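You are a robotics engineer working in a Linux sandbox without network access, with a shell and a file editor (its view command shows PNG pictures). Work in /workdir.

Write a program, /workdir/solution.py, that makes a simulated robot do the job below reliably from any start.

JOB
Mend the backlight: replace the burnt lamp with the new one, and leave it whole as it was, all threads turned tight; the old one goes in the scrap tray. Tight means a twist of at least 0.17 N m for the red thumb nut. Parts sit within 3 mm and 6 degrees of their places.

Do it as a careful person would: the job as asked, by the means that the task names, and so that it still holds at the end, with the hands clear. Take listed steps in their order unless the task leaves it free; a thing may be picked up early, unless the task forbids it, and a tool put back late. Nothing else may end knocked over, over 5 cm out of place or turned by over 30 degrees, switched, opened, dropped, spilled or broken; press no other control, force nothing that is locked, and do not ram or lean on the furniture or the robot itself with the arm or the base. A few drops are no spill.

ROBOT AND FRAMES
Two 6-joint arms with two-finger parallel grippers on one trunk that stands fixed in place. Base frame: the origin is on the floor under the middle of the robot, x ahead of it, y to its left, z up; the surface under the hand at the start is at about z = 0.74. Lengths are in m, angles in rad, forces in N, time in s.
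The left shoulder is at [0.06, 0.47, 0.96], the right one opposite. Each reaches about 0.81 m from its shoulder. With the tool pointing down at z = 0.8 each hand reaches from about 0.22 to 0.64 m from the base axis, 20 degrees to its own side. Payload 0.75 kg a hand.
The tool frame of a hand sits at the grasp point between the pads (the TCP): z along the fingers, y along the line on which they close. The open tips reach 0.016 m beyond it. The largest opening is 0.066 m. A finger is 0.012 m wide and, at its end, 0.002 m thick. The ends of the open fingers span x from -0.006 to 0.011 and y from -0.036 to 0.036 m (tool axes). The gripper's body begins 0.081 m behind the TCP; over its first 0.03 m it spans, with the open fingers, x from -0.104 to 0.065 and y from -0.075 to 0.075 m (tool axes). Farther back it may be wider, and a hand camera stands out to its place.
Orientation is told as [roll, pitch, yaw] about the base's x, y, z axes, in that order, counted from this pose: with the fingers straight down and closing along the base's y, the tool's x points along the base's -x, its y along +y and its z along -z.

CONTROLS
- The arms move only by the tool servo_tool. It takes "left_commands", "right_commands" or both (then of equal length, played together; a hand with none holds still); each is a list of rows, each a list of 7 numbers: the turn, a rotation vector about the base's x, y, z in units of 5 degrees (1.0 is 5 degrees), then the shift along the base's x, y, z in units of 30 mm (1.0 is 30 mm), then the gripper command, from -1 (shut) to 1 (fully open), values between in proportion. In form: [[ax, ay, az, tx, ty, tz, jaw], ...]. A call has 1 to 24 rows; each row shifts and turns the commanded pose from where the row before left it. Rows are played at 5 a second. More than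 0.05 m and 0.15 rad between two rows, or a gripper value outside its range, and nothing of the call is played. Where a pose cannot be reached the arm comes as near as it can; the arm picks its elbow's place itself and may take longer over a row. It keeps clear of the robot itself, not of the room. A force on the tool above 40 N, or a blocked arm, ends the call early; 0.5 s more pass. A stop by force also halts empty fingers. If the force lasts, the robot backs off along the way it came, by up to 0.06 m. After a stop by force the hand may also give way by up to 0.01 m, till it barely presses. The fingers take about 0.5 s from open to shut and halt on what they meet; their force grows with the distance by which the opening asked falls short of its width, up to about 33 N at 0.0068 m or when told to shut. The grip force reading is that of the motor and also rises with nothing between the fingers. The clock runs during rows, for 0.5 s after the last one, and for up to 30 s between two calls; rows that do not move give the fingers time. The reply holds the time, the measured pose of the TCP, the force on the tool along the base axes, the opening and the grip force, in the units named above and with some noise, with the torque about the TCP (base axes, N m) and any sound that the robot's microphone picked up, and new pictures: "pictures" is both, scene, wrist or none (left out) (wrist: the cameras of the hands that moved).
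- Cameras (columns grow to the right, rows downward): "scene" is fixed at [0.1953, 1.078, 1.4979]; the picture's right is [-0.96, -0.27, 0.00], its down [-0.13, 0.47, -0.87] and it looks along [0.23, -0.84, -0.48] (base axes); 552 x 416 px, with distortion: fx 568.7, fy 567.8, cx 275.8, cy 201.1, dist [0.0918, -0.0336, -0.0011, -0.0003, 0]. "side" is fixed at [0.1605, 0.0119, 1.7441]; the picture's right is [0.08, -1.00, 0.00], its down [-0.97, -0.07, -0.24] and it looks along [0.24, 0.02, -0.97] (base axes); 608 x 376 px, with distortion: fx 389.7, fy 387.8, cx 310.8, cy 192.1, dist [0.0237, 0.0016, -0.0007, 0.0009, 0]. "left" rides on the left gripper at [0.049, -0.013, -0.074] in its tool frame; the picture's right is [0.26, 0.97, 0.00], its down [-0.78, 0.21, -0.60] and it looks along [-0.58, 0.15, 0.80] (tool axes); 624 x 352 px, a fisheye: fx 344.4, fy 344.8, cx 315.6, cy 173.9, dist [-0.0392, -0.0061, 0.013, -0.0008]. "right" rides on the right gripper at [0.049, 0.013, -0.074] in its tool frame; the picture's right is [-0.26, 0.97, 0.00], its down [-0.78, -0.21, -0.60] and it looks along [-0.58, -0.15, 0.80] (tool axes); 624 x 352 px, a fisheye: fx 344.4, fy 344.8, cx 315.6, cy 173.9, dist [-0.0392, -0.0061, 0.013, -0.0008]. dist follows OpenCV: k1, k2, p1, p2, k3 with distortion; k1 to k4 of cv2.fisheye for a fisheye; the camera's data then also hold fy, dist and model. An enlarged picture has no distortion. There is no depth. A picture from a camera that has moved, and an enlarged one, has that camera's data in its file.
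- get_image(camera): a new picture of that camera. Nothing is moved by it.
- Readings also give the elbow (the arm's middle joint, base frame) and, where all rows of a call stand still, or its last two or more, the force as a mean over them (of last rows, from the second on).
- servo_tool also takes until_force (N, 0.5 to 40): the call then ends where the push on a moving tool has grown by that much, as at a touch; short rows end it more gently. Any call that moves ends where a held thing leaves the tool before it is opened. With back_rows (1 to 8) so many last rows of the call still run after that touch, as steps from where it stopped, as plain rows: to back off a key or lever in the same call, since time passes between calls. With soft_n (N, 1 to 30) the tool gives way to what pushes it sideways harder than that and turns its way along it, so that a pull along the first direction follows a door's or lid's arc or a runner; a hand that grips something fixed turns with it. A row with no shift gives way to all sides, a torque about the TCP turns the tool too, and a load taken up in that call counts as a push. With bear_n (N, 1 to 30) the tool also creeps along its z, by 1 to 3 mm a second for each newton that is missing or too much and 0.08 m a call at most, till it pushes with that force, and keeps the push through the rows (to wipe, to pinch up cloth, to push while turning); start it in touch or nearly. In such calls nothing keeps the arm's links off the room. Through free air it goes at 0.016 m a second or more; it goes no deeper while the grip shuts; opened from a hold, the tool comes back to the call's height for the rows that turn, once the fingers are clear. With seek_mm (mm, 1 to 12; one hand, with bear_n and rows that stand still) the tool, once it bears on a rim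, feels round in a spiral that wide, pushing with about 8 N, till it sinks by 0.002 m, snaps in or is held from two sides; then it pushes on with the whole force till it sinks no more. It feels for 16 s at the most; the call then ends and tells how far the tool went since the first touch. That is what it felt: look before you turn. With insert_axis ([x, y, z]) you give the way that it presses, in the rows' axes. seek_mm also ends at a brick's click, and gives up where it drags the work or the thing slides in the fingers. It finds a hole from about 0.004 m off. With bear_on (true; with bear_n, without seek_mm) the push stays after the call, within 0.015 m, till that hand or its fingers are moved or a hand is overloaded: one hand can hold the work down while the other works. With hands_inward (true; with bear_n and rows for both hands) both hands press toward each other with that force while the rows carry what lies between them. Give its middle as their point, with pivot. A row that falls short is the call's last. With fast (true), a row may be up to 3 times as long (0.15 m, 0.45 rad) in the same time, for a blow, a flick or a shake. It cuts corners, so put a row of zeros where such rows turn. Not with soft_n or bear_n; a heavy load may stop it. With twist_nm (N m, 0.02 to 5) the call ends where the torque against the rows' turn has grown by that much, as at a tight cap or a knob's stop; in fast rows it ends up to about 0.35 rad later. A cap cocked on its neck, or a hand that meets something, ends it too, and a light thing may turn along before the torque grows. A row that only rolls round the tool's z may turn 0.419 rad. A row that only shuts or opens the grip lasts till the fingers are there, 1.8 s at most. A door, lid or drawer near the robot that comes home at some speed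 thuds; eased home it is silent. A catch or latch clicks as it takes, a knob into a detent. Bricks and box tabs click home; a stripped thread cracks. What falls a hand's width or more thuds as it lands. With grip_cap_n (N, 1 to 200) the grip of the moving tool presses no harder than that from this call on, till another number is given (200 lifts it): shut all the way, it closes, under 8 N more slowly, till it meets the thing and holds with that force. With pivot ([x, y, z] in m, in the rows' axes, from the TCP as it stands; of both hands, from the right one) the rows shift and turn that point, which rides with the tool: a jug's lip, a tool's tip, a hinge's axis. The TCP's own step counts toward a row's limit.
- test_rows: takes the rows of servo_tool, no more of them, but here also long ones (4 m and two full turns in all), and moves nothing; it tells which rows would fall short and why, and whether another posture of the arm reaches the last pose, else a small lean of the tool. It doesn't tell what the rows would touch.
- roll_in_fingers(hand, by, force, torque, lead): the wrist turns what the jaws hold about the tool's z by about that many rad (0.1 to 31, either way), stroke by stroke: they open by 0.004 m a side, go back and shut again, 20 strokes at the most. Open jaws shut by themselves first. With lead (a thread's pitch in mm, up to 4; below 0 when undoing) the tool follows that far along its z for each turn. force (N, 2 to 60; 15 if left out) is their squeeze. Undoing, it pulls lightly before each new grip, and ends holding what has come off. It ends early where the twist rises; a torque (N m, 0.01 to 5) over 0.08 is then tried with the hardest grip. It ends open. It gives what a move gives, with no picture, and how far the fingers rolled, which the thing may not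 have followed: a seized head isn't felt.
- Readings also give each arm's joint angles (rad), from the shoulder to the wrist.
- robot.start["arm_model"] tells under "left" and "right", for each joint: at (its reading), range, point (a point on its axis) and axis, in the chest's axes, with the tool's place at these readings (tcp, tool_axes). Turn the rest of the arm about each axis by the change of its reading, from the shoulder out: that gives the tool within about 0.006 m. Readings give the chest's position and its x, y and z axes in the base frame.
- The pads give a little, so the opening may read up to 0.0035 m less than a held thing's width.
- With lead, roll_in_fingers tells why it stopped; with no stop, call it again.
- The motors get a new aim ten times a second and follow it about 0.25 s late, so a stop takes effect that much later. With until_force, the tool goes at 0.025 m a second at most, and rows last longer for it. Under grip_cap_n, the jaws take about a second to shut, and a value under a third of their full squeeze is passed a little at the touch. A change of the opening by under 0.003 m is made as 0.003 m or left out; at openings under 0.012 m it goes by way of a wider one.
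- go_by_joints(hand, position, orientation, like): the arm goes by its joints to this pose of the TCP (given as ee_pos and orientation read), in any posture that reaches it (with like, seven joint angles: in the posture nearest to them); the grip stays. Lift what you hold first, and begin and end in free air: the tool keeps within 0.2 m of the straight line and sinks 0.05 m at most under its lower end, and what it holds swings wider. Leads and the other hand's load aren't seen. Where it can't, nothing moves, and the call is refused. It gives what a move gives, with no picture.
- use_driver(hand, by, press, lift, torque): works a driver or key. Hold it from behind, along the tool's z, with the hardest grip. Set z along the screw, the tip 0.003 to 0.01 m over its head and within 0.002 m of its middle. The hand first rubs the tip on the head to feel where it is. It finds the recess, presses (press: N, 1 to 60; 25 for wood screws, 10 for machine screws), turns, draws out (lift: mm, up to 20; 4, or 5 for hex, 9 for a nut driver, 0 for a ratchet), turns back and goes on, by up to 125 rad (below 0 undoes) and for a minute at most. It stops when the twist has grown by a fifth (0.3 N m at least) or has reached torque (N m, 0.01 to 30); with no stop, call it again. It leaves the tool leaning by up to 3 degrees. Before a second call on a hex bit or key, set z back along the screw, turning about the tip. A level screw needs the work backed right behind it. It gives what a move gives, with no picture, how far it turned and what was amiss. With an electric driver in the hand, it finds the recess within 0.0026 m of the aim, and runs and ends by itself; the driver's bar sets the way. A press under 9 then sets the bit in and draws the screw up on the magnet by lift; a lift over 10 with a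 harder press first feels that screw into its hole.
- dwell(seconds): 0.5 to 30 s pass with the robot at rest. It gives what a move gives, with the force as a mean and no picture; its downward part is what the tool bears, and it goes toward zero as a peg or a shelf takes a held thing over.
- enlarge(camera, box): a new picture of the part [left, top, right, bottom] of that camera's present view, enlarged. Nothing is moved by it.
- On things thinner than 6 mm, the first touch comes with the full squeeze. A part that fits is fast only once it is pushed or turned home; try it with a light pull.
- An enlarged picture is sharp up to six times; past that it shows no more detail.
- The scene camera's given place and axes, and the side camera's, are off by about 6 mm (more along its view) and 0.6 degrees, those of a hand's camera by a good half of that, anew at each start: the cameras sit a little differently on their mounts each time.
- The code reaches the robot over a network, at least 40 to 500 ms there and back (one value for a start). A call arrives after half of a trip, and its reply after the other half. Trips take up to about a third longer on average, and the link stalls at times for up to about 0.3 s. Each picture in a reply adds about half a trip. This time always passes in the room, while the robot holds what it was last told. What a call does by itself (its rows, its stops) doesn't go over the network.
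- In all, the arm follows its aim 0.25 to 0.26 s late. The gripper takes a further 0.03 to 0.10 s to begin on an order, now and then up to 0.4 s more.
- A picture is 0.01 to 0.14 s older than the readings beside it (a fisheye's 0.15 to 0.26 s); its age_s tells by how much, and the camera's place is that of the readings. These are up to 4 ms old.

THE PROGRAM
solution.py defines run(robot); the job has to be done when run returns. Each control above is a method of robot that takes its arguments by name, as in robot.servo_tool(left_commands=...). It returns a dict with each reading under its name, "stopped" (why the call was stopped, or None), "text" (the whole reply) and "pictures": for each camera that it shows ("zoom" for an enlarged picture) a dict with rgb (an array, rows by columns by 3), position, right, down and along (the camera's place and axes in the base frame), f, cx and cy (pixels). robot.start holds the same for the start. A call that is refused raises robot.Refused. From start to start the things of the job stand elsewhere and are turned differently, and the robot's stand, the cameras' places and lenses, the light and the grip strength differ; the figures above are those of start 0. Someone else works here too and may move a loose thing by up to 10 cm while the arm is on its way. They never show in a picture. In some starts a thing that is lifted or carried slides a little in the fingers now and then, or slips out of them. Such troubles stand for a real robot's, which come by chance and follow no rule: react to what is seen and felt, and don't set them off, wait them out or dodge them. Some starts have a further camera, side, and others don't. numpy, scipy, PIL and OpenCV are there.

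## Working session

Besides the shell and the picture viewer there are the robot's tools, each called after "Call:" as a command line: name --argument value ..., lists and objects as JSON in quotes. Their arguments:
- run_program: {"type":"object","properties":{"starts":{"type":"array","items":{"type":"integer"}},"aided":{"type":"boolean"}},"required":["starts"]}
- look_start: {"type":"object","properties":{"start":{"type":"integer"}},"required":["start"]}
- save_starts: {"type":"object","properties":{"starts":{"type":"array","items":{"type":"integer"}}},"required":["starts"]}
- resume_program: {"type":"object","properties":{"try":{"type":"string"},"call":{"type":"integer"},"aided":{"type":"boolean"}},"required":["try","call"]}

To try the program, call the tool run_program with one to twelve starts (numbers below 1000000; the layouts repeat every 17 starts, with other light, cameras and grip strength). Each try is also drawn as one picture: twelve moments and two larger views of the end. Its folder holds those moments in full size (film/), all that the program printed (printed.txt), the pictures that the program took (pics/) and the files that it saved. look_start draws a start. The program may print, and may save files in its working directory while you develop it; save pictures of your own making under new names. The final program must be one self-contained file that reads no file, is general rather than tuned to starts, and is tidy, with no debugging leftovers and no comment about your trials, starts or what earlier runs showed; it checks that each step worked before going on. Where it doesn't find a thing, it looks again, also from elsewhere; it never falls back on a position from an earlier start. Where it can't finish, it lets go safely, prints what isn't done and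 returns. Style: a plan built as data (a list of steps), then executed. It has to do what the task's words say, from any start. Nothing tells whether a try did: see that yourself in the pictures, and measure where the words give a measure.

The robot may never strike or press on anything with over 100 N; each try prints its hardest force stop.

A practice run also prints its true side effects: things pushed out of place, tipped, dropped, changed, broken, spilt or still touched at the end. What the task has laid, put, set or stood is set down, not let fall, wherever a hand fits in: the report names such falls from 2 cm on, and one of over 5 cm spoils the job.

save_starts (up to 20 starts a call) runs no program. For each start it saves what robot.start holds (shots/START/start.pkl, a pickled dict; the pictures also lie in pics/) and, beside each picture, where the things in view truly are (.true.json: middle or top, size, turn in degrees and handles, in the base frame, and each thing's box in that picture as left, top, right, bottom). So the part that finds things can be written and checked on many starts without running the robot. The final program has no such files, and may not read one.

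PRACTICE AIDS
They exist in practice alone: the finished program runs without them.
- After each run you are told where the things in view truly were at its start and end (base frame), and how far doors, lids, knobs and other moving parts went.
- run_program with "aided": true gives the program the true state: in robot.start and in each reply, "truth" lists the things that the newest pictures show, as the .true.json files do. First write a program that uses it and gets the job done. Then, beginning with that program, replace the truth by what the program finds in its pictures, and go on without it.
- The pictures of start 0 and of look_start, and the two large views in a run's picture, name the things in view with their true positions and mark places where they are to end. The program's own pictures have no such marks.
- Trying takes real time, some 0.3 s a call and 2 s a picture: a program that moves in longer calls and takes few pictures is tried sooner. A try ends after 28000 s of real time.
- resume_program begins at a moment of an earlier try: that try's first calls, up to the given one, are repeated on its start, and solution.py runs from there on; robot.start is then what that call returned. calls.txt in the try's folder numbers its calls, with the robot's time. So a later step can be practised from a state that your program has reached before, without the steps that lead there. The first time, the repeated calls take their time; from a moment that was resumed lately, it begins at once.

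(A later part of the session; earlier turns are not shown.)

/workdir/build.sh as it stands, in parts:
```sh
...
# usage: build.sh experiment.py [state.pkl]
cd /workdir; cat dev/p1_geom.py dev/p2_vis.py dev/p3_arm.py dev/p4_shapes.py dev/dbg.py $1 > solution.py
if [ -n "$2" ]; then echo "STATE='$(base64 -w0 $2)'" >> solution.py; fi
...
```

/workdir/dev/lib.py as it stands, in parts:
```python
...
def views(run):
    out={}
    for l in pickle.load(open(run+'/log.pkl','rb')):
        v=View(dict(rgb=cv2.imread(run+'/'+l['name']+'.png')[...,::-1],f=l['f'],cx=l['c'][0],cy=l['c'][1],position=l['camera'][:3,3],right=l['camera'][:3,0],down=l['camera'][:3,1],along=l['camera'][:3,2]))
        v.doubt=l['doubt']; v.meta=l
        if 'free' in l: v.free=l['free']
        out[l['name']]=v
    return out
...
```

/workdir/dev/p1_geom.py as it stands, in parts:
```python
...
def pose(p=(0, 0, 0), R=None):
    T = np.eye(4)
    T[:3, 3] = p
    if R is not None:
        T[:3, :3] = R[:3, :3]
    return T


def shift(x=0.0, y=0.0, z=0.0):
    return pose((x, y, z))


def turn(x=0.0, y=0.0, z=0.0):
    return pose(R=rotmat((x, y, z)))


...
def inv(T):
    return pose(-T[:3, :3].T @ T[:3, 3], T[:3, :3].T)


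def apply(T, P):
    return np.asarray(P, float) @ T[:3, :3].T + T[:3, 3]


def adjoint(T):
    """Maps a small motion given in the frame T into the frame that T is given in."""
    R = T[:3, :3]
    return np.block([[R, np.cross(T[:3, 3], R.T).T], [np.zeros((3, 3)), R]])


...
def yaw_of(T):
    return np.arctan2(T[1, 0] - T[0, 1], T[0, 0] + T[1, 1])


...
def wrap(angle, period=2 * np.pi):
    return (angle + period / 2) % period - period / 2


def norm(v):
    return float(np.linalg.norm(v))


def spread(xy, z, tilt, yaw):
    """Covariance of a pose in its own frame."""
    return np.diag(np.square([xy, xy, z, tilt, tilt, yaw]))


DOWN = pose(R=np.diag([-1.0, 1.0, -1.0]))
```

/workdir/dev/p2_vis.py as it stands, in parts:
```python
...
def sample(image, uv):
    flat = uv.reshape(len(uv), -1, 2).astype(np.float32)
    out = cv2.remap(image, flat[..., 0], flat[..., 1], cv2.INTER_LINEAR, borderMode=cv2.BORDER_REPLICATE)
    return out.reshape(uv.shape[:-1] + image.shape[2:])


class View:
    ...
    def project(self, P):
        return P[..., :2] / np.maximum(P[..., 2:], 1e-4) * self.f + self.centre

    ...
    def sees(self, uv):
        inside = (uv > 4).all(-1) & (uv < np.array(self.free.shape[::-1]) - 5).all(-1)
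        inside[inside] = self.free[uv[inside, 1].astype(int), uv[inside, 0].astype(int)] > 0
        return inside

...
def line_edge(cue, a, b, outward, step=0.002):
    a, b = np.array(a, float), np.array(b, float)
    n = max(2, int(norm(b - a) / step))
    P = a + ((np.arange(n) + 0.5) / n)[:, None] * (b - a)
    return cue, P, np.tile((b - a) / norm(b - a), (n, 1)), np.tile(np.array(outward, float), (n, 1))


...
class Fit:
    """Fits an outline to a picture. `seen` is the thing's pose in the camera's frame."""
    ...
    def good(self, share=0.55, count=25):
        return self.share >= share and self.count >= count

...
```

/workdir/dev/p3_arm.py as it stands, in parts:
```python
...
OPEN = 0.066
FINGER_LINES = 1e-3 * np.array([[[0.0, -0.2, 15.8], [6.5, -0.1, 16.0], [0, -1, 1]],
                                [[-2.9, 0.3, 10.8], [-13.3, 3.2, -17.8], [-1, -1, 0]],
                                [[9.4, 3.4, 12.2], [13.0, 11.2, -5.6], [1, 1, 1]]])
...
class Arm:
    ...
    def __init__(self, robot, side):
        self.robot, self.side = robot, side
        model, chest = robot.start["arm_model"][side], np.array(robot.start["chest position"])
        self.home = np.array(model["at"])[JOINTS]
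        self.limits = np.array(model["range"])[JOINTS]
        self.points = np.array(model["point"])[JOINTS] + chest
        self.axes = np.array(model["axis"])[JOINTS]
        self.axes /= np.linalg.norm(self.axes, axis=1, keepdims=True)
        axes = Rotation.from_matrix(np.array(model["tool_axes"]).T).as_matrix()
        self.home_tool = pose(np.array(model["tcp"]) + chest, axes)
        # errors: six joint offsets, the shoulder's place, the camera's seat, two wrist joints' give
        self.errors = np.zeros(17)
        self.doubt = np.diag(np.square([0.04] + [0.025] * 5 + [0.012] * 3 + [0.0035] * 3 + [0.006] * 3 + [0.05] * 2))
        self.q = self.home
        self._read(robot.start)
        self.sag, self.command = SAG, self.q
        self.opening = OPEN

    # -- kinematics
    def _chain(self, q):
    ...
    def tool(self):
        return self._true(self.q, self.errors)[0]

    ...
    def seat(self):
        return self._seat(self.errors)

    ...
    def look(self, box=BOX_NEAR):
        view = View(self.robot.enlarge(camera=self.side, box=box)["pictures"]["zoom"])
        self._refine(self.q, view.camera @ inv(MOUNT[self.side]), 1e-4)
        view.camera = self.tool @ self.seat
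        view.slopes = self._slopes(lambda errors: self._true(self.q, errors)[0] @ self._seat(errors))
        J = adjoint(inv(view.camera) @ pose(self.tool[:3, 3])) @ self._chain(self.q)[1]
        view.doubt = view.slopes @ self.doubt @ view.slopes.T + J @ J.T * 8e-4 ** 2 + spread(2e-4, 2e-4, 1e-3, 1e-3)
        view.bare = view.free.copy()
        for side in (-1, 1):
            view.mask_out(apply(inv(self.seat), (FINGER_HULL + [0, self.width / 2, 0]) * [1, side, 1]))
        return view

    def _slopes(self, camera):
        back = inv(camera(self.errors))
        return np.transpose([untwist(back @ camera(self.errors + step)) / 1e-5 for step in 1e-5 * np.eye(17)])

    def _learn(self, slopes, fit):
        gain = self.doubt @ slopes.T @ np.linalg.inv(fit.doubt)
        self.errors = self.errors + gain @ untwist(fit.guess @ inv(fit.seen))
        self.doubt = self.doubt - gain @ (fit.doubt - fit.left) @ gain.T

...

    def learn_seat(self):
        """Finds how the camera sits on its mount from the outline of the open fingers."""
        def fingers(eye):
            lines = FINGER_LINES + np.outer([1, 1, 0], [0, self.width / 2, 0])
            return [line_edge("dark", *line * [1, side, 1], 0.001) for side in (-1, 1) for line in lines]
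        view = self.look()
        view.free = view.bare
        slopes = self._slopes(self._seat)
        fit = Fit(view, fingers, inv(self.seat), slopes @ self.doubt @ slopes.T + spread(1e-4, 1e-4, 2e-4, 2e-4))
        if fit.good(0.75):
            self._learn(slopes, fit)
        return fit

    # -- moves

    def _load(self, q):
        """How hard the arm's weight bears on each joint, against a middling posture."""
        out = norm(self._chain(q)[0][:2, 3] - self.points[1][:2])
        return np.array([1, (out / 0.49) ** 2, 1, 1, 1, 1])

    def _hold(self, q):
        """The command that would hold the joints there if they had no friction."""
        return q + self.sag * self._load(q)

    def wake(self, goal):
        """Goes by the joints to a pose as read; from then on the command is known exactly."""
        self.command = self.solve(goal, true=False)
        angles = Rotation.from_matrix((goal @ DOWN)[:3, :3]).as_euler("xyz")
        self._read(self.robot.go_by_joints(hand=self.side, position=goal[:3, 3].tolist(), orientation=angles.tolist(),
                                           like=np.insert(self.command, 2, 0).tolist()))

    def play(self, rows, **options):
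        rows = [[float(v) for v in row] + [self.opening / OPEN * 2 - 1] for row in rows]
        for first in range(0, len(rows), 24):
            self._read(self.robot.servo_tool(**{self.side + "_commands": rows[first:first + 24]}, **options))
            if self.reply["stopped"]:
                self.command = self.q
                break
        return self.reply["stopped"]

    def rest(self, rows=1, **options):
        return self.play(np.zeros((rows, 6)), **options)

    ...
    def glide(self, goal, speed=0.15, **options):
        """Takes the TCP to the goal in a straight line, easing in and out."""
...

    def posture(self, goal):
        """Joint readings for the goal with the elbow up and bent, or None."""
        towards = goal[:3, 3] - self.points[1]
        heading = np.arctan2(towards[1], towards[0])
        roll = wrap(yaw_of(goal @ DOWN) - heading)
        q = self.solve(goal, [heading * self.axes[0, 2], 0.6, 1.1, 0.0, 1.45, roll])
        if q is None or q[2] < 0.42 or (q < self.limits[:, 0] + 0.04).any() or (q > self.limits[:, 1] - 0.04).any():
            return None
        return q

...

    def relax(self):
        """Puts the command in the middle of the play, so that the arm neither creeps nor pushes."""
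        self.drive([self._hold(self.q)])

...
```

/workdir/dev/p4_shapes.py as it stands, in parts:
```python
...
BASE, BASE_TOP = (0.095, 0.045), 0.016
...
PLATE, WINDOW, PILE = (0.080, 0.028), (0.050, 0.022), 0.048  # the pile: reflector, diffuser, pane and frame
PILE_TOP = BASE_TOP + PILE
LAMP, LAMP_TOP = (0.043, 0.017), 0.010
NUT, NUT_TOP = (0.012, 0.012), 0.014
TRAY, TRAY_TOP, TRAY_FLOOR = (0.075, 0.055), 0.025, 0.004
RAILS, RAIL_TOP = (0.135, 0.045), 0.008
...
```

View /workdir/view/m.png

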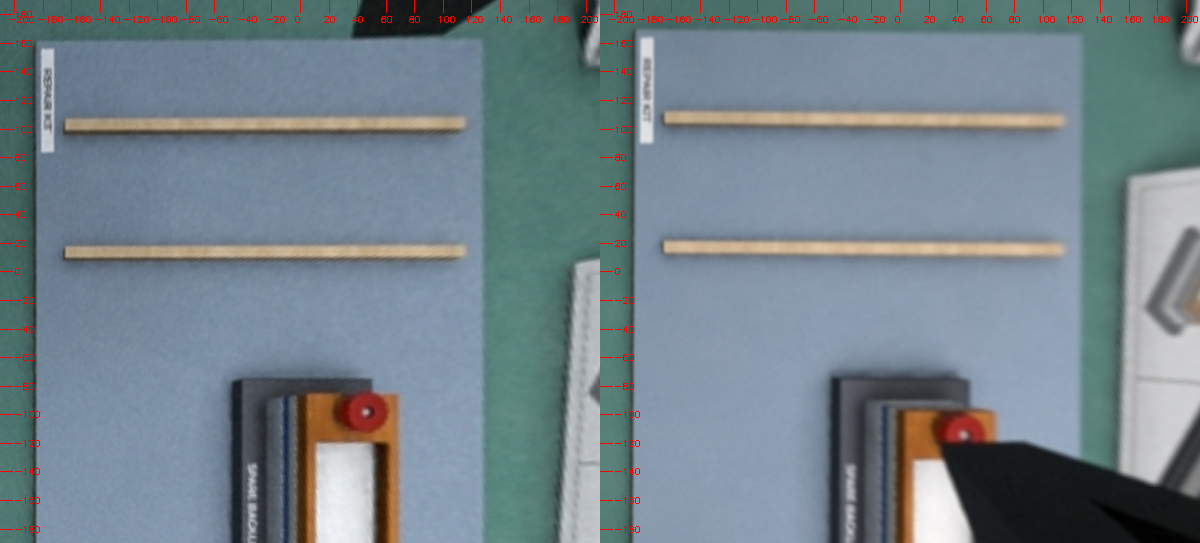

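```bash
cd /workdir; python3 - <<'E'
s=open('dev/p3_arm.py').read()
s=s.replace("[0.04] + [0.025] * 5 + [0.012] * 3 +","[0.05] + [0.025] * 5 + [0.025, 0.025, 0.015] +")
a=s.index("    def learn_seat(self):"); b=s.index("    # -- moves")
s=s[:a]+'''    def learn_seat(self):
        """Finds how the camera sits on its mount from the outline of the open fingers."""
        def fingers(eye):
            lines = FINGER_LINES + np.outer([1, 1, 0], [0, self.width / 2, 0])
            return [line_edge("dark", *line * [1, side, 1], 0.001) for side in (-1, 1) for line in lines]
        view = self.look()
        view.free = np.ones_like(view.free)
        slopes = self._slopes(self._seat)
        fit = Fit(view, fingers, inv(self.seat), slopes @ self.doubt @ slopes.T + spread(1e-4, 1e-4, 2e-4, 2e-4))
        self.knows_seat = fit.good(0.85)
        if self.knows_seat:
            self._learn(slopes, fit)

    def loosen(self):
        """Allows for a new landmark, whose place is known only roughly."""
        self.doubt = self.doubt + np.diag(np.square([0.006] + [0.002] * 5 + [0.003] * 3 + [0] * 8))

    def in_hand(self, view, outline, hold, doubt, rough=0.0):
        """Fits a held thing; `hold` is its pose in the tool's frame."""
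        guess = inv(self.seat) @ hold
        fit = Fit(view, outline, guess, adjoint(guess) @ doubt @ adjoint(guess).T, rough)
        fit.hold = self.seat @ fit.seen
        return fit

    def reach(self, point):
        return norm(point[:2] - self.points[1][:2] - self.errors[6:8])

    def heading(self, point):
        towards = point - self.points[1]
        return np.arctan2(towards[1], towards[0])

    def overlook(self, point, distance, yaw, pitch=0.0):
        """A pose that shows the point in the clear part of the picture; the hand leans out if it must."""
        camera, heading = self.seat[:3, 3], self.heading(point)
        ray = np.array([-0.32, -6 * camera[1], 0.945])
        for lean in np.arange(0, 0.9, 0.07):
            R = level((0, 0, 0), heading) @ turn(y=-lean) @ turn(z=yaw - heading) @ turn(y=pitch) @ DOWN
            goal = pose(point - R[:3, :3] @ (camera + distance * ray), R)
            if self.posture(goal, 0.7) is not None:
                return goal
        return None

'''+s[b:]
s=s.replace("        view.bare = view.free.copy()\n","")
s=s.replace("        self.opening = OPEN\n","        self.opening, self.knows_seat = OPEN, False\n")
s=s.replace('''    def posture(self, goal):
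        """Joint readings for the goal with the elbow up and bent, or None."""
        towards = goal[:3, 3] - self.points[1]
        heading = np.arctan2(towards[1], towards[0])
''','''    def posture(self, goal, bend=0.42):
        """Joint readings for the goal with the elbow up and bent at least so far, or None."""
        heading = self.heading(goal[:3, 3])
''').replace("q[2] < 0.42 or","q[2] < bend or")
s=s.replace('''    def _load(self, q):
        """How hard the arm's weight bears on each joint, against a middling posture."""
        out = norm(self._chain(q)[0][:2, 3] - self.points[1][:2])
        return np.array([1, (out / 0.49) ** 2, 1, 1, 1, 1])
''','''    def _load(self, q):
        """How hard the arm's weight bears on each joint, against a middling posture."""
        return np.array([1, (self.reach(self._chain(q)[0][:3, 3]) / 0.49) ** 2, 1, 1, 1, 1])
''')
s=s.replace('''    def relax(self):''','''    def rise(self, height, speed=0.08):
        """Goes straight up to that height, if it is below it."""
        if self.tool[2, 3] < height - 0.002:
            self.glide(shift(z=height - self.tool[2, 3]) @ self.tool, speed)

    def press(self, goal, beyond):
        """Goes down gently and aims beyond the goal; tells how far above the goal it came to rest."""
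        self.glide(shift(z=-beyond) @ goal, 0.02, free=False)
        return self.tool[2, 3] - goal[2, 3]

    def relax(self):''')
open('dev/p3_arm.py','w').write(s)
E
cat >> dev/p4_shapes.py <<'E'


# Where a part may be, from the logarithms of red, green and blue on a map seen from above.

MAP_STEP = 0.0015
MAP = np.dstack(np.meshgrid(np.arange(0.17, 0.68, MAP_STEP), np.arange(-0.62, 0.62, MAP_STEP)))


def disc(size):
    return cv2.getStructuringElement(cv2.MORPH_ELLIPSE, (int(size / MAP_STEP) | 1,) * 2)


def is_brown(r, g, b):
    return (r - g > 0.15) & (r - g < 0.75) & (g - b > 0.1) & (g - b < r - g + 0.4)


def is_red(r, g, b):
    return (r - g > 0.6) & (g - b < 0.6 * (r - g))


def is_yellow(r, g, b):
    return (r - g < 0.35) & (g - b > r - g + 0.3) & (r - g > -0.12)


def is_bright(r, g, b):
    return (cv2.morphologyEx(r, cv2.MORPH_TOPHAT, disc(0.06)) > 0.18) & (r - g < 0.25)


def is_strip(r, g, b):
    return (cv2.morphologyEx(r - b, cv2.MORPH_TOPHAT, disc(0.025)) > 0.18) & (r - g < 0.3)


class Thing:
    """A part of the kit: how it looks, how it is gripped and where it was last seen."""

    def __init__(self, name, outline, half, top, colour, grip=0.0, patch=None, offsets=(0,), rough=0.0):
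        self.name, self.outline, self.half, self.top, self.colour = name, outline, half, top, colour
        self.grip = grip  # fingertips over its foot
        self.patch, self.offsets, self.rough = patch or half, offsets, rough  # its coloured patch
        self.place = None

    def level(self, x=0.0, z=0.0):
        """An upright frame at a point of the thing."""
        return level(apply(self.place, (x, 0, z)), yaw_of(self.place))

    def fit(self, view, place, doubt=0.003, height=0.002):
        yaw = 0.0 if self.half == NUT else min(10 * doubt, 0.08)
        return view.fit(self.outline, level(place[:3, 3], yaw_of(place)), spread(doubt, height, 0.004, yaw), self.rough)

    def guesses(self, view, floor):
        """Places of the patches that have the thing's colour and size."""
        uv = view.project(apply(inv(view.camera), np.dstack([MAP, np.full(MAP.shape[:2], floor + self.top)])))
        mask = (self.colour(*cv2.split(sample(view.logs, uv))) & view.sees(uv)).astype(np.uint8)
        mask = cv2.morphologyEx(mask, cv2.MORPH_CLOSE, disc(0.007))
        found = []
        for contour in cv2.findContours(mask, cv2.RETR_EXTERNAL, cv2.CHAIN_APPROX_SIMPLE)[0]:
            middle, size, angle = cv2.minAreaRect(contour)
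            yaw = np.radians(angle) + (size[0] < size[1]) * np.pi / 2
            misfit = np.abs(np.log((np.sort(size)[::-1] * MAP_STEP / 2 + 0.004) / np.add(self.patch, 0.004))).max()
            place = level(np.r_[MAP[0, 0] + np.multiply(middle, MAP_STEP), floor], yaw)
            found += [(misfit, place @ shift(y=y)) for y in self.offsets if misfit < 0.35]
        return [place for _, place in sorted(found, key=lambda entry: entry[0])[:6]]

    def search(self, view, floor, others=()):
        """The best fit anywhere in the picture, apart from the other things; or None."""
        places = [place for place in self.guesses(view, floor) if not any(other.covers(place) for other in others)]
        fits = [self.fit(view, self.fit(view, place, 0.005).place, 0.002) for place in places]
        fits = [fit for fit in fits if fit.good(0.75) and abs(fit.place[2, 3] - floor) < 0.01 + 3 * np.sqrt(view.doubt[2, 2])]
        return max(fits, key=lambda fit: fit.share, default=None)

    def covers(self, place):
        return self.place is not None and (np.abs((inv(self.place) @ place)[:2, 3]) < self.half).all()

    def take_place(self, place):
        """Takes over a fitted place, turned end for end if that keeps its former heading."""
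        flip = self.place is not None and abs(wrap(yaw_of(place) - yaw_of(self.place))) > np.pi / 2
        self.place = place @ turn(z=np.pi * flip)
E
sed -i 's/^RAILS, RAIL_TOP = .*/RAILS, RAIL_TOP = (0.140, 0.045), 0.008/' dev/p4_shapes.py
cat > dev/a16.py <<'E'
exec(open('dev/cal.py').read())
import time
things=[Thing('back',whole_outline,BASE,PILE_TOP,is_brown,patch=PLATE),Thing('rails',rails_outline,RAILS,RAIL_TOP,is_strip,patch=(0.14,0.005),offsets=(-0.045,0.045)),Thing('tray',tray_outline,TRAY,0.018,is_yellow),Thing('new',new_outline,LAMP,LAMP_TOP,is_bright)]
Bs={0:(.475,.14),4:(.425,.14),9:(.475,.09),12:(.475,.04),14:(.475,.04),27:(.425,.04)}
for s,b in Bs.items():
    V=views('runs/027_start%d'%s); B=level(list(b)+[0.748],-np.pi/2)
    for side in ('left','right'):
        v=V['wide_'+side]; t0=time.time(); o=[]
        for t in things:
            f=t.search(v,0.748); o.append('%s[%d] '%(t.name,len(t.guesses(v,0.748)))+('-' if f is None else '%s %.0f %.2f'%(np.round(f.place[:3,3]*1000).astype(int),np.degrees(yaw_of(f.place)),f.share)))
        print(s,side[0],' | '.join(o),'%.1fs'%(time.time()-t0))
E
python3 dev/a16.py
```

```text
0 l back[0] - | rails[4] [439 360 722] 1 0.98 | tray[0] - | new[2] - 1.5s
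0 r back[1] [480 128 740] 85 1.00 | rails[0] - | tray[1] [ 489 -117  744] 84 0.94 | new[2] - 1.4s
4 l back[1] [440 151 744] 89 0.96 | rails[2] [421 382 750] 180 1.00 | tray[1] - | new[2] - 1.5s
4 r back[0] - | rails[0] - | tray[1] [ 487 -110  747] 84 1.00 | new[4] - 1.2s
9 l back[0] - | rails[4] [452 313 742] 1 0.99 | tray[1] [ 381 -156  742] 111 0.83 | new[1] - 1.6s
9 r back[1] [465  98 736] 93 1.00 | rails[0] - | tray[1] [ 381 -159  730] 113 0.99 | new[2] - 1.3s
12 l back[1] [461  27 742] 88 0.99 | rails[4] [443 260 742] 178 0.99 | tray[1] - | new[2] - 1.7s
12 r back[1] [478  50 757] 89 0.99 | rails[0] - | tray[1] [ 497 -161  747] 49 1.00 | new[3] - 1.3s
14 l back[1] [476  21 753] 90 0.99 | rails[4] [451 253 746] -180 1.00 | tray[1] - | new[1] [474   2 703] 93 0.77 1.4s
14 r back[1] [504  55 738] 92 0.96 | rails[0] - | tray[1] [ 530 -177  750] 153 1.00 | new[2] - 1.2s
27 l back[1] [432  49 744] 92 1.00 | rails[4] [396 280 746] 2 1.00 | tray[1] - | new[1] - 1.6s
27 r back[1] [443  37 742] 92 0.99 | rails[0] - | tray[1] [ 500 -201  741] 92 1.00 | new[2] - 1.3s
```

```bash
cd /workdir && cat build.sh && wc -l dev/p*.py dev/dbg.py && cat dev/p1_geom.py && cat dev/p2_vis.py
```

```text
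#!/bin/bash
# usage: build.sh experiment.py [state.pkl]
cd /workdir; cat dev/p1_geom.py dev/p2_vis.py dev/p3_arm.py dev/p4_shapes.py dev/dbg.py $1 > solution.py
if [ -n "$2" ]; then echo "STATE='$(base64 -w0 $2)'" >> solution.py; fi
python3 -m py_compile solution.py
   88 dev/p1_geom.py
  210 dev/p2_vis.py
  298 dev/p3_arm.py
  152 dev/p4_shapes.py
   11 dev/plot.py
   37 dev/dbg.py
  796 total
import cv2
import numpy as np
from scipy.spatial.transform import Rotation


class Failed(Exception):
    """A step could not be done."""


# ---------------------------------------------------------------- poses

def rotmat(v):
    return cv2.Rodrigues(np.asarray(v, float))[0]


def rotvec(R):
    return Rotation.from_matrix(R[:3, :3]).as_rotvec()


def pose(p=(0, 0, 0), R=None):
    T = np.eye(4)
    T[:3, 3] = p
    if R is not None:
        T[:3, :3] = R[:3, :3]
    return T


def shift(x=0.0, y=0.0, z=0.0):
    return pose((x, y, z))


def turn(x=0.0, y=0.0, z=0.0):
    return pose(R=rotmat((x, y, z)))


def level(p, yaw):
    return pose(p, rotmat((0, 0, yaw)))


def twist(x):
    return pose(x[:3], rotmat(x[3:]))


def untwist(T):
    return np.r_[T[:3, 3], rotvec(T)]


def inv(T):
    return pose(-T[:3, :3].T @ T[:3, 3], T[:3, :3].T)


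def apply(T, P):
    return np.asarray(P, float) @ T[:3, :3].T + T[:3, 3]


def adjoint(T):
    """Maps a small motion given in the frame T into the frame that T is given in."""
    R = T[:3, :3]
    return np.block([[R, np.cross(T[:3, 3], R.T).T], [np.zeros((3, 3)), R]])


def gap(T, goal):
    """Shift and turn, in the outer axes, that take T to the goal."""
    return np.r_[goal[:3, 3] - T[:3, 3], rotvec(goal[:3, :3] @ T[:3, :3].T)]


def yaw_of(T):
    return np.arctan2(T[1, 0] - T[0, 1], T[0, 0] + T[1, 1])


def tilt_of(T):
    return np.arccos(np.clip(T[2, 2], -1, 1))


def wrap(angle, period=2 * np.pi):
    return (angle + period / 2) % period - period / 2


def norm(v):
    return float(np.linalg.norm(v))


def spread(xy, z, tilt, yaw):
    """Covariance of a pose in its own frame."""
    return np.diag(np.square([xy, xy, z, tilt, tilt, yaw]))


DOWN = pose(R=np.diag([-1.0, 1.0, -1.0]))


# ---------------------------------------------------------------- pictures

CUES = {  # from the logarithms of red, green and blue: greater on the thing than beside it
    "warm": lambda r, g, b: r - b,
    "red": lambda r, g, b: 1.5 * (r - g),
    "light": lambda r, g, b: 1.5 * g,
    "dark": lambda r, g, b: -g,
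    "slate": lambda r, g, b: 1.5 * (r - b) - g,
}


def sample(image, uv):
    flat = uv.reshape(len(uv), -1, 2).astype(np.float32)
    out = cv2.remap(image, flat[..., 0], flat[..., 1], cv2.INTER_LINEAR, borderMode=cv2.BORDER_REPLICATE)
    return out.reshape(uv.shape[:-1] + image.shape[2:])


class View:
    """An undistorted picture with its camera."""

    def __init__(self, picture):
        self.rgb = picture["rgb"].astype(np.float32)
        self.f = picture["f"]
        self.centre = np.array([picture["cx"], picture["cy"]])
        axes = np.column_stack([picture[k] for k in ("right", "down", "along")])
        self.camera = pose(picture["position"], Rotation.from_matrix(axes).as_matrix())
        self.doubt = spread(0.008, 0.012, 0.012, 0.012)
        self.free = np.ones(self.rgb.shape[:2], np.uint8)
        self.logs = np.log(cv2.GaussianBlur(self.rgb, (0, 0), 0.8) + 12)

    def project(self, P):
        return P[..., :2] / np.maximum(P[..., 2:], 1e-4) * self.f + self.centre

    def cue(self, name):
        return CUES[name](*cv2.split(self.logs))

    def sees(self, uv):
        inside = (uv > 4).all(-1) & (uv < np.array(self.free.shape[::-1]) - 5).all(-1)
        inside[inside] = self.free[uv[inside, 1].astype(int), uv[inside, 0].astype(int)] > 0
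        return inside

    def fit(self, outline, place, doubt, rough=0.0):
        """Fits a thing near a place in the room; the doubt is that of the place, in the thing's own frame."""
        guess = inv(self.camera) @ place
        fit = Fit(self, outline, guess, self.doubt + adjoint(guess) @ doubt @ adjoint(guess).T, rough)
        fit.place = self.camera @ fit.seen
        return fit

    def mask_out(self, P, margin=4):
        """Leaves the outline of these points (camera frame) out of all fits."""
        hull = cv2.convexHull(np.clip(self.project(P), -2e4, 2e4).astype(np.int32))
        cv2.fillConvexPoly(self.free, hull, 0)
        cv2.polylines(self.free, [hull], True, 0, 2 * margin)


# An outline is a list of (cue, points, tangents, outward normals) in the thing's frame.

def line_edge(cue, a, b, outward, step=0.002):
    a, b = np.array(a, float), np.array(b, float)
    n = max(2, int(norm(b - a) / step))
    P = a + ((np.arange(n) + 0.5) / n)[:, None] * (b - a)
    return cue, P, np.tile((b - a) / norm(b - a), (n, 1)), np.tile(np.array(outward, float), (n, 1))


def silhouette(P, outward, low, high, bevel, eye):
    """Moves points of a plan to where the bevelled wall over them ends, as seen from the eye."""
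    corners = np.array([(-bevel, high), (0, high - bevel), (0, low + bevel), (-bevel, low)])
    Q = P * [1, 1, 0] + corners[:, None, :1] * outward + corners[:, None, 1:] * [0, 0, 1]
    out = ((Q - eye) * outward).sum(2) / np.maximum(eye[2] - Q[..., 2], 1e-3)
    return Q[out.argmax(0), np.arange(len(P))]


def box_edges(cue, half, low, high, eye, bevel=0.0, hole=False, walls=True, centre=(0, 0), step=0.0025):
    """Outline of an upright block, or of a window; without walls, only where its top ends it."""
    edges = []
    for axis in (0, 1):
        for side in (-1, 1):
            along, outward = np.zeros((2, 3))
            along[1 - axis], outward[axis] = half[1 - axis] - 0.001 - bevel, -side if hole else side
            mid = np.r_[centre, 0] + side * half[axis] * np.abs(outward)
            if walls or (eye - mid) @ outward < 0:
                mid = silhouette(mid[None], outward[None], low, high, bevel, eye)[0]
                edges.append(line_edge(cue, mid - along, mid + along, outward, step))
    return edges


def round_edge(cue, centre, radius, low, high, eye, bevel=0.0, hole=False, n=40):
    """Outline of an upright cylinder, or of a bore."""
    a = (np.arange(n) + 0.5) * 2 * np.pi / n
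    radial = np.column_stack([np.cos(a), np.sin(a), np.zeros(n)])
    outward = -radial if hole else radial
    P = silhouette(np.r_[centre, 0] + radius * radial, outward, low, high, bevel, eye)
    return cue, P, np.cross([0, 0, 1], radial), outward


def unhidden(edges, eye, blocks):
    """Drops the points that blocks, given as (low corner, high corner), hide from the eye."""
    kept = []
    for cue, P, tangent, outward in edges:
        seen = np.ones(len(P), bool)
        for Q in (P, P + 0.001 * outward):
            ray = np.where(np.abs(eye - Q) < 1e-9, 1e-9, eye - Q)
            for low, high in blocks:
                a, b = (np.add(low, 3e-4) - Q) / ray, (np.subtract(high, 3e-4) - Q) / ray
                enter, leave = np.minimum(a, b).max(1), np.maximum(a, b).min(1)
                seen &= ~((enter < leave) & (leave > 0) & (enter < 1))
        kept.append((cue, P[seen], tangent[seen], outward[seen]))
    return kept


class Fit:
    """Fits an outline to a picture. `seen` is the thing's pose in the camera's frame."""

    def __init__(self, view, outline, guess, doubt, rough=0.0):
        self.view, self.outline, self.guess, self.doubt = view, outline, guess, doubt
        self.seen, self.left, self.share, self.count = guess, doubt, 0.0, 0
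        self.cues = {}
        if not self._lay_out():
            return
        J = self._slopes()
        reach = 3 * np.sqrt(np.einsum("ij,jk,ik->i", J, doubt, J).mean())
        if reach > 9:
            self._search(min(reach, 90))
        slack = rough * view.f / max(guess[2, 3], 0.05)
        for span in (10, 7, 5, 3, 3):
            if span < reach + 3 and self._lay_out():
                self._solve(*self._find_edges(span + slack), span / 2.5 + 2 * slack)
        if self._lay_out():
            target, weight = self._find_edges(3 + slack)
            miss = ((target - self.uv) * self.normal).sum(1)
            self.hits = (np.abs(miss) < 1.2 + slack) & (weight > 0.3)
            self.share, self.count = self.hits.mean(), int(self.hits.sum())

    def good(self, share=0.55, count=25):
        return self.share >= share and self.count >= count

    def _lay_out(self):
        """Projects the outline; keeps the points that the picture shows."""
        view, T = self.view, self.seen
        edges = self.outline(inv(T)[:3, 3])
        names = np.concatenate([[e[0]] * len(e[1]) for e in edges])
        P, tangent, outward = (np.vstack([e[i] for e in edges]) for i in (1, 2, 3))
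        uv = view.project(apply(T, P))
        along = view.project(apply(T, P + 1e-4 * tangent)) - uv
        normal = along[:, ::-1] * [1, -1] / (np.linalg.norm(along, axis=1, keepdims=True) + 1e-12)
        normal *= np.sign(((view.project(apply(T, P + 1e-4 * outward)) - uv) * normal).sum(1, keepdims=True))
        keep = view.sees(uv) & (apply(T, P)[:, 2] > 0.015)
        self.names, self.P, self.uv, self.normal = names[keep], P[keep], uv[keep], normal[keep]
        for name in set(self.names) - set(self.cues):
            self.cues[name] = view.cue(name)
        return keep.sum() >= 8

    def _slopes(self):
        """How far each edge point moves along its normal per small motion of the thing."""
        Q = apply(self.seen, self.P)
        g = self.view.f / Q[:, 2:] * np.column_stack([self.normal, -(self.normal * Q[:, :2]).sum(1) / Q[:, 2]])
        return np.hstack([g, np.cross(Q, g)])

    def _search(self, reach):
        """Slides, turns and scales the outline over the blurred picture."""
        steps = np.arange(-reach, reach + 1, 3.0)
        slides = np.stack(np.meshgrid(steps, steps), -1).reshape(-1, 2)
        free = cv2.erode(self.view.free, np.ones((7, 7), np.uint8))[..., None]
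        slopes = {name: np.dstack(np.gradient(cv2.GaussianBlur(image, (0, 0), 3))[::-1]) * free
                  for name, image in self.cues.items()}
        pick = np.arange(len(self.P)) % (1 + len(self.P) // 160) == 0
        middle, best = self.uv.mean(0), (-np.inf,)
        turns = np.linspace(-1, 1, 7) * min(0.14, 3 * np.sqrt(np.trace(self.doubt[3:, 3:]) / 2))
        for angle in turns:
            for scale in (0.94, 1.0, 1.06) if reach > 25 else (1.0,):
                moved = scale * (self.uv - middle) @ rotmat((0, 0, angle))[:2, :2].T + middle
                score = -0.02 * np.square(slides / reach).sum(1) * pick.sum() / 10
                for name, slope in slopes.items():
                    k = pick & (self.names == name)
                    if k.any():
                        fall = -(sample(slope, moved[k] + slides[:, None]) * self.normal[k]).sum(2)
                        score = score + np.clip(fall, -0.03, 0.07).sum(1)
                if score.max() > best[0]:
                    best = score.max(), moved + slides[score.argmax()]
        self._solve(best[1], np.ones(len(self.P)), 30, noise=1.0)

    def _find_edges(self, span):
        steps = np.arange(-span - 1, span + 1.01, 0.5)
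        sideways = np.arange(-2, 3)[:, None] * (self.normal[:, ::-1] * [1, -1])[:, None, None]
        grid = self.uv[:, None, None] + steps[:, None, None] * self.normal[:, None, None] + sideways
        profile = np.zeros(grid.shape[:2])
        for name, image in self.cues.items():
            if (self.names == name).any():
                profile[self.names == name] = sample(image, grid[self.names == name]).mean(2)
        fall, at = profile[:, :-4] - profile[:, 4:], steps[2:-2]
        best = (np.minimum(fall, 0.5) + 0.1 * fall - 0.1 * (at / span) ** 2).argmax(1)
        offset, strength = at[best], fall[np.arange(len(best)), best]
        if span <= 3:
            colour = sample(self.view.rgb, grid).mean(2)
            change = np.square(colour[:, 2:] - colour[:, :-2]).sum(2) * (np.abs(steps[1:-1] - offset[:, None]) < 1.6)
            offset = (change * steps[1:-1]).sum(1) / (change.sum(1) + 1e-9)
        return self.uv + offset[:, None] * self.normal, np.clip(strength / 0.2 - 0.25, 0, 1)

    def _solve(self, target, weight, scale, noise=None):
        prior = np.linalg.inv(self.doubt)
        noise = noise or 1.0 + scale / 2  # px; neighbours share their errors
        for _ in range(5):
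            miss = ((target - self.view.project(apply(self.seen, self.P))) * self.normal).sum(1)
            w = weight / (1 + (miss / scale) ** 2) ** 2 / noise ** 2
            J = self._slopes()
            self.left = np.linalg.inv(J.T @ (J * w[:, None]) + prior)
            step = self.left @ (J.T @ (w * miss) + prior @ untwist(self.guess @ inv(self.seen)))
            self.seen = twist(step) @ self.seen
```

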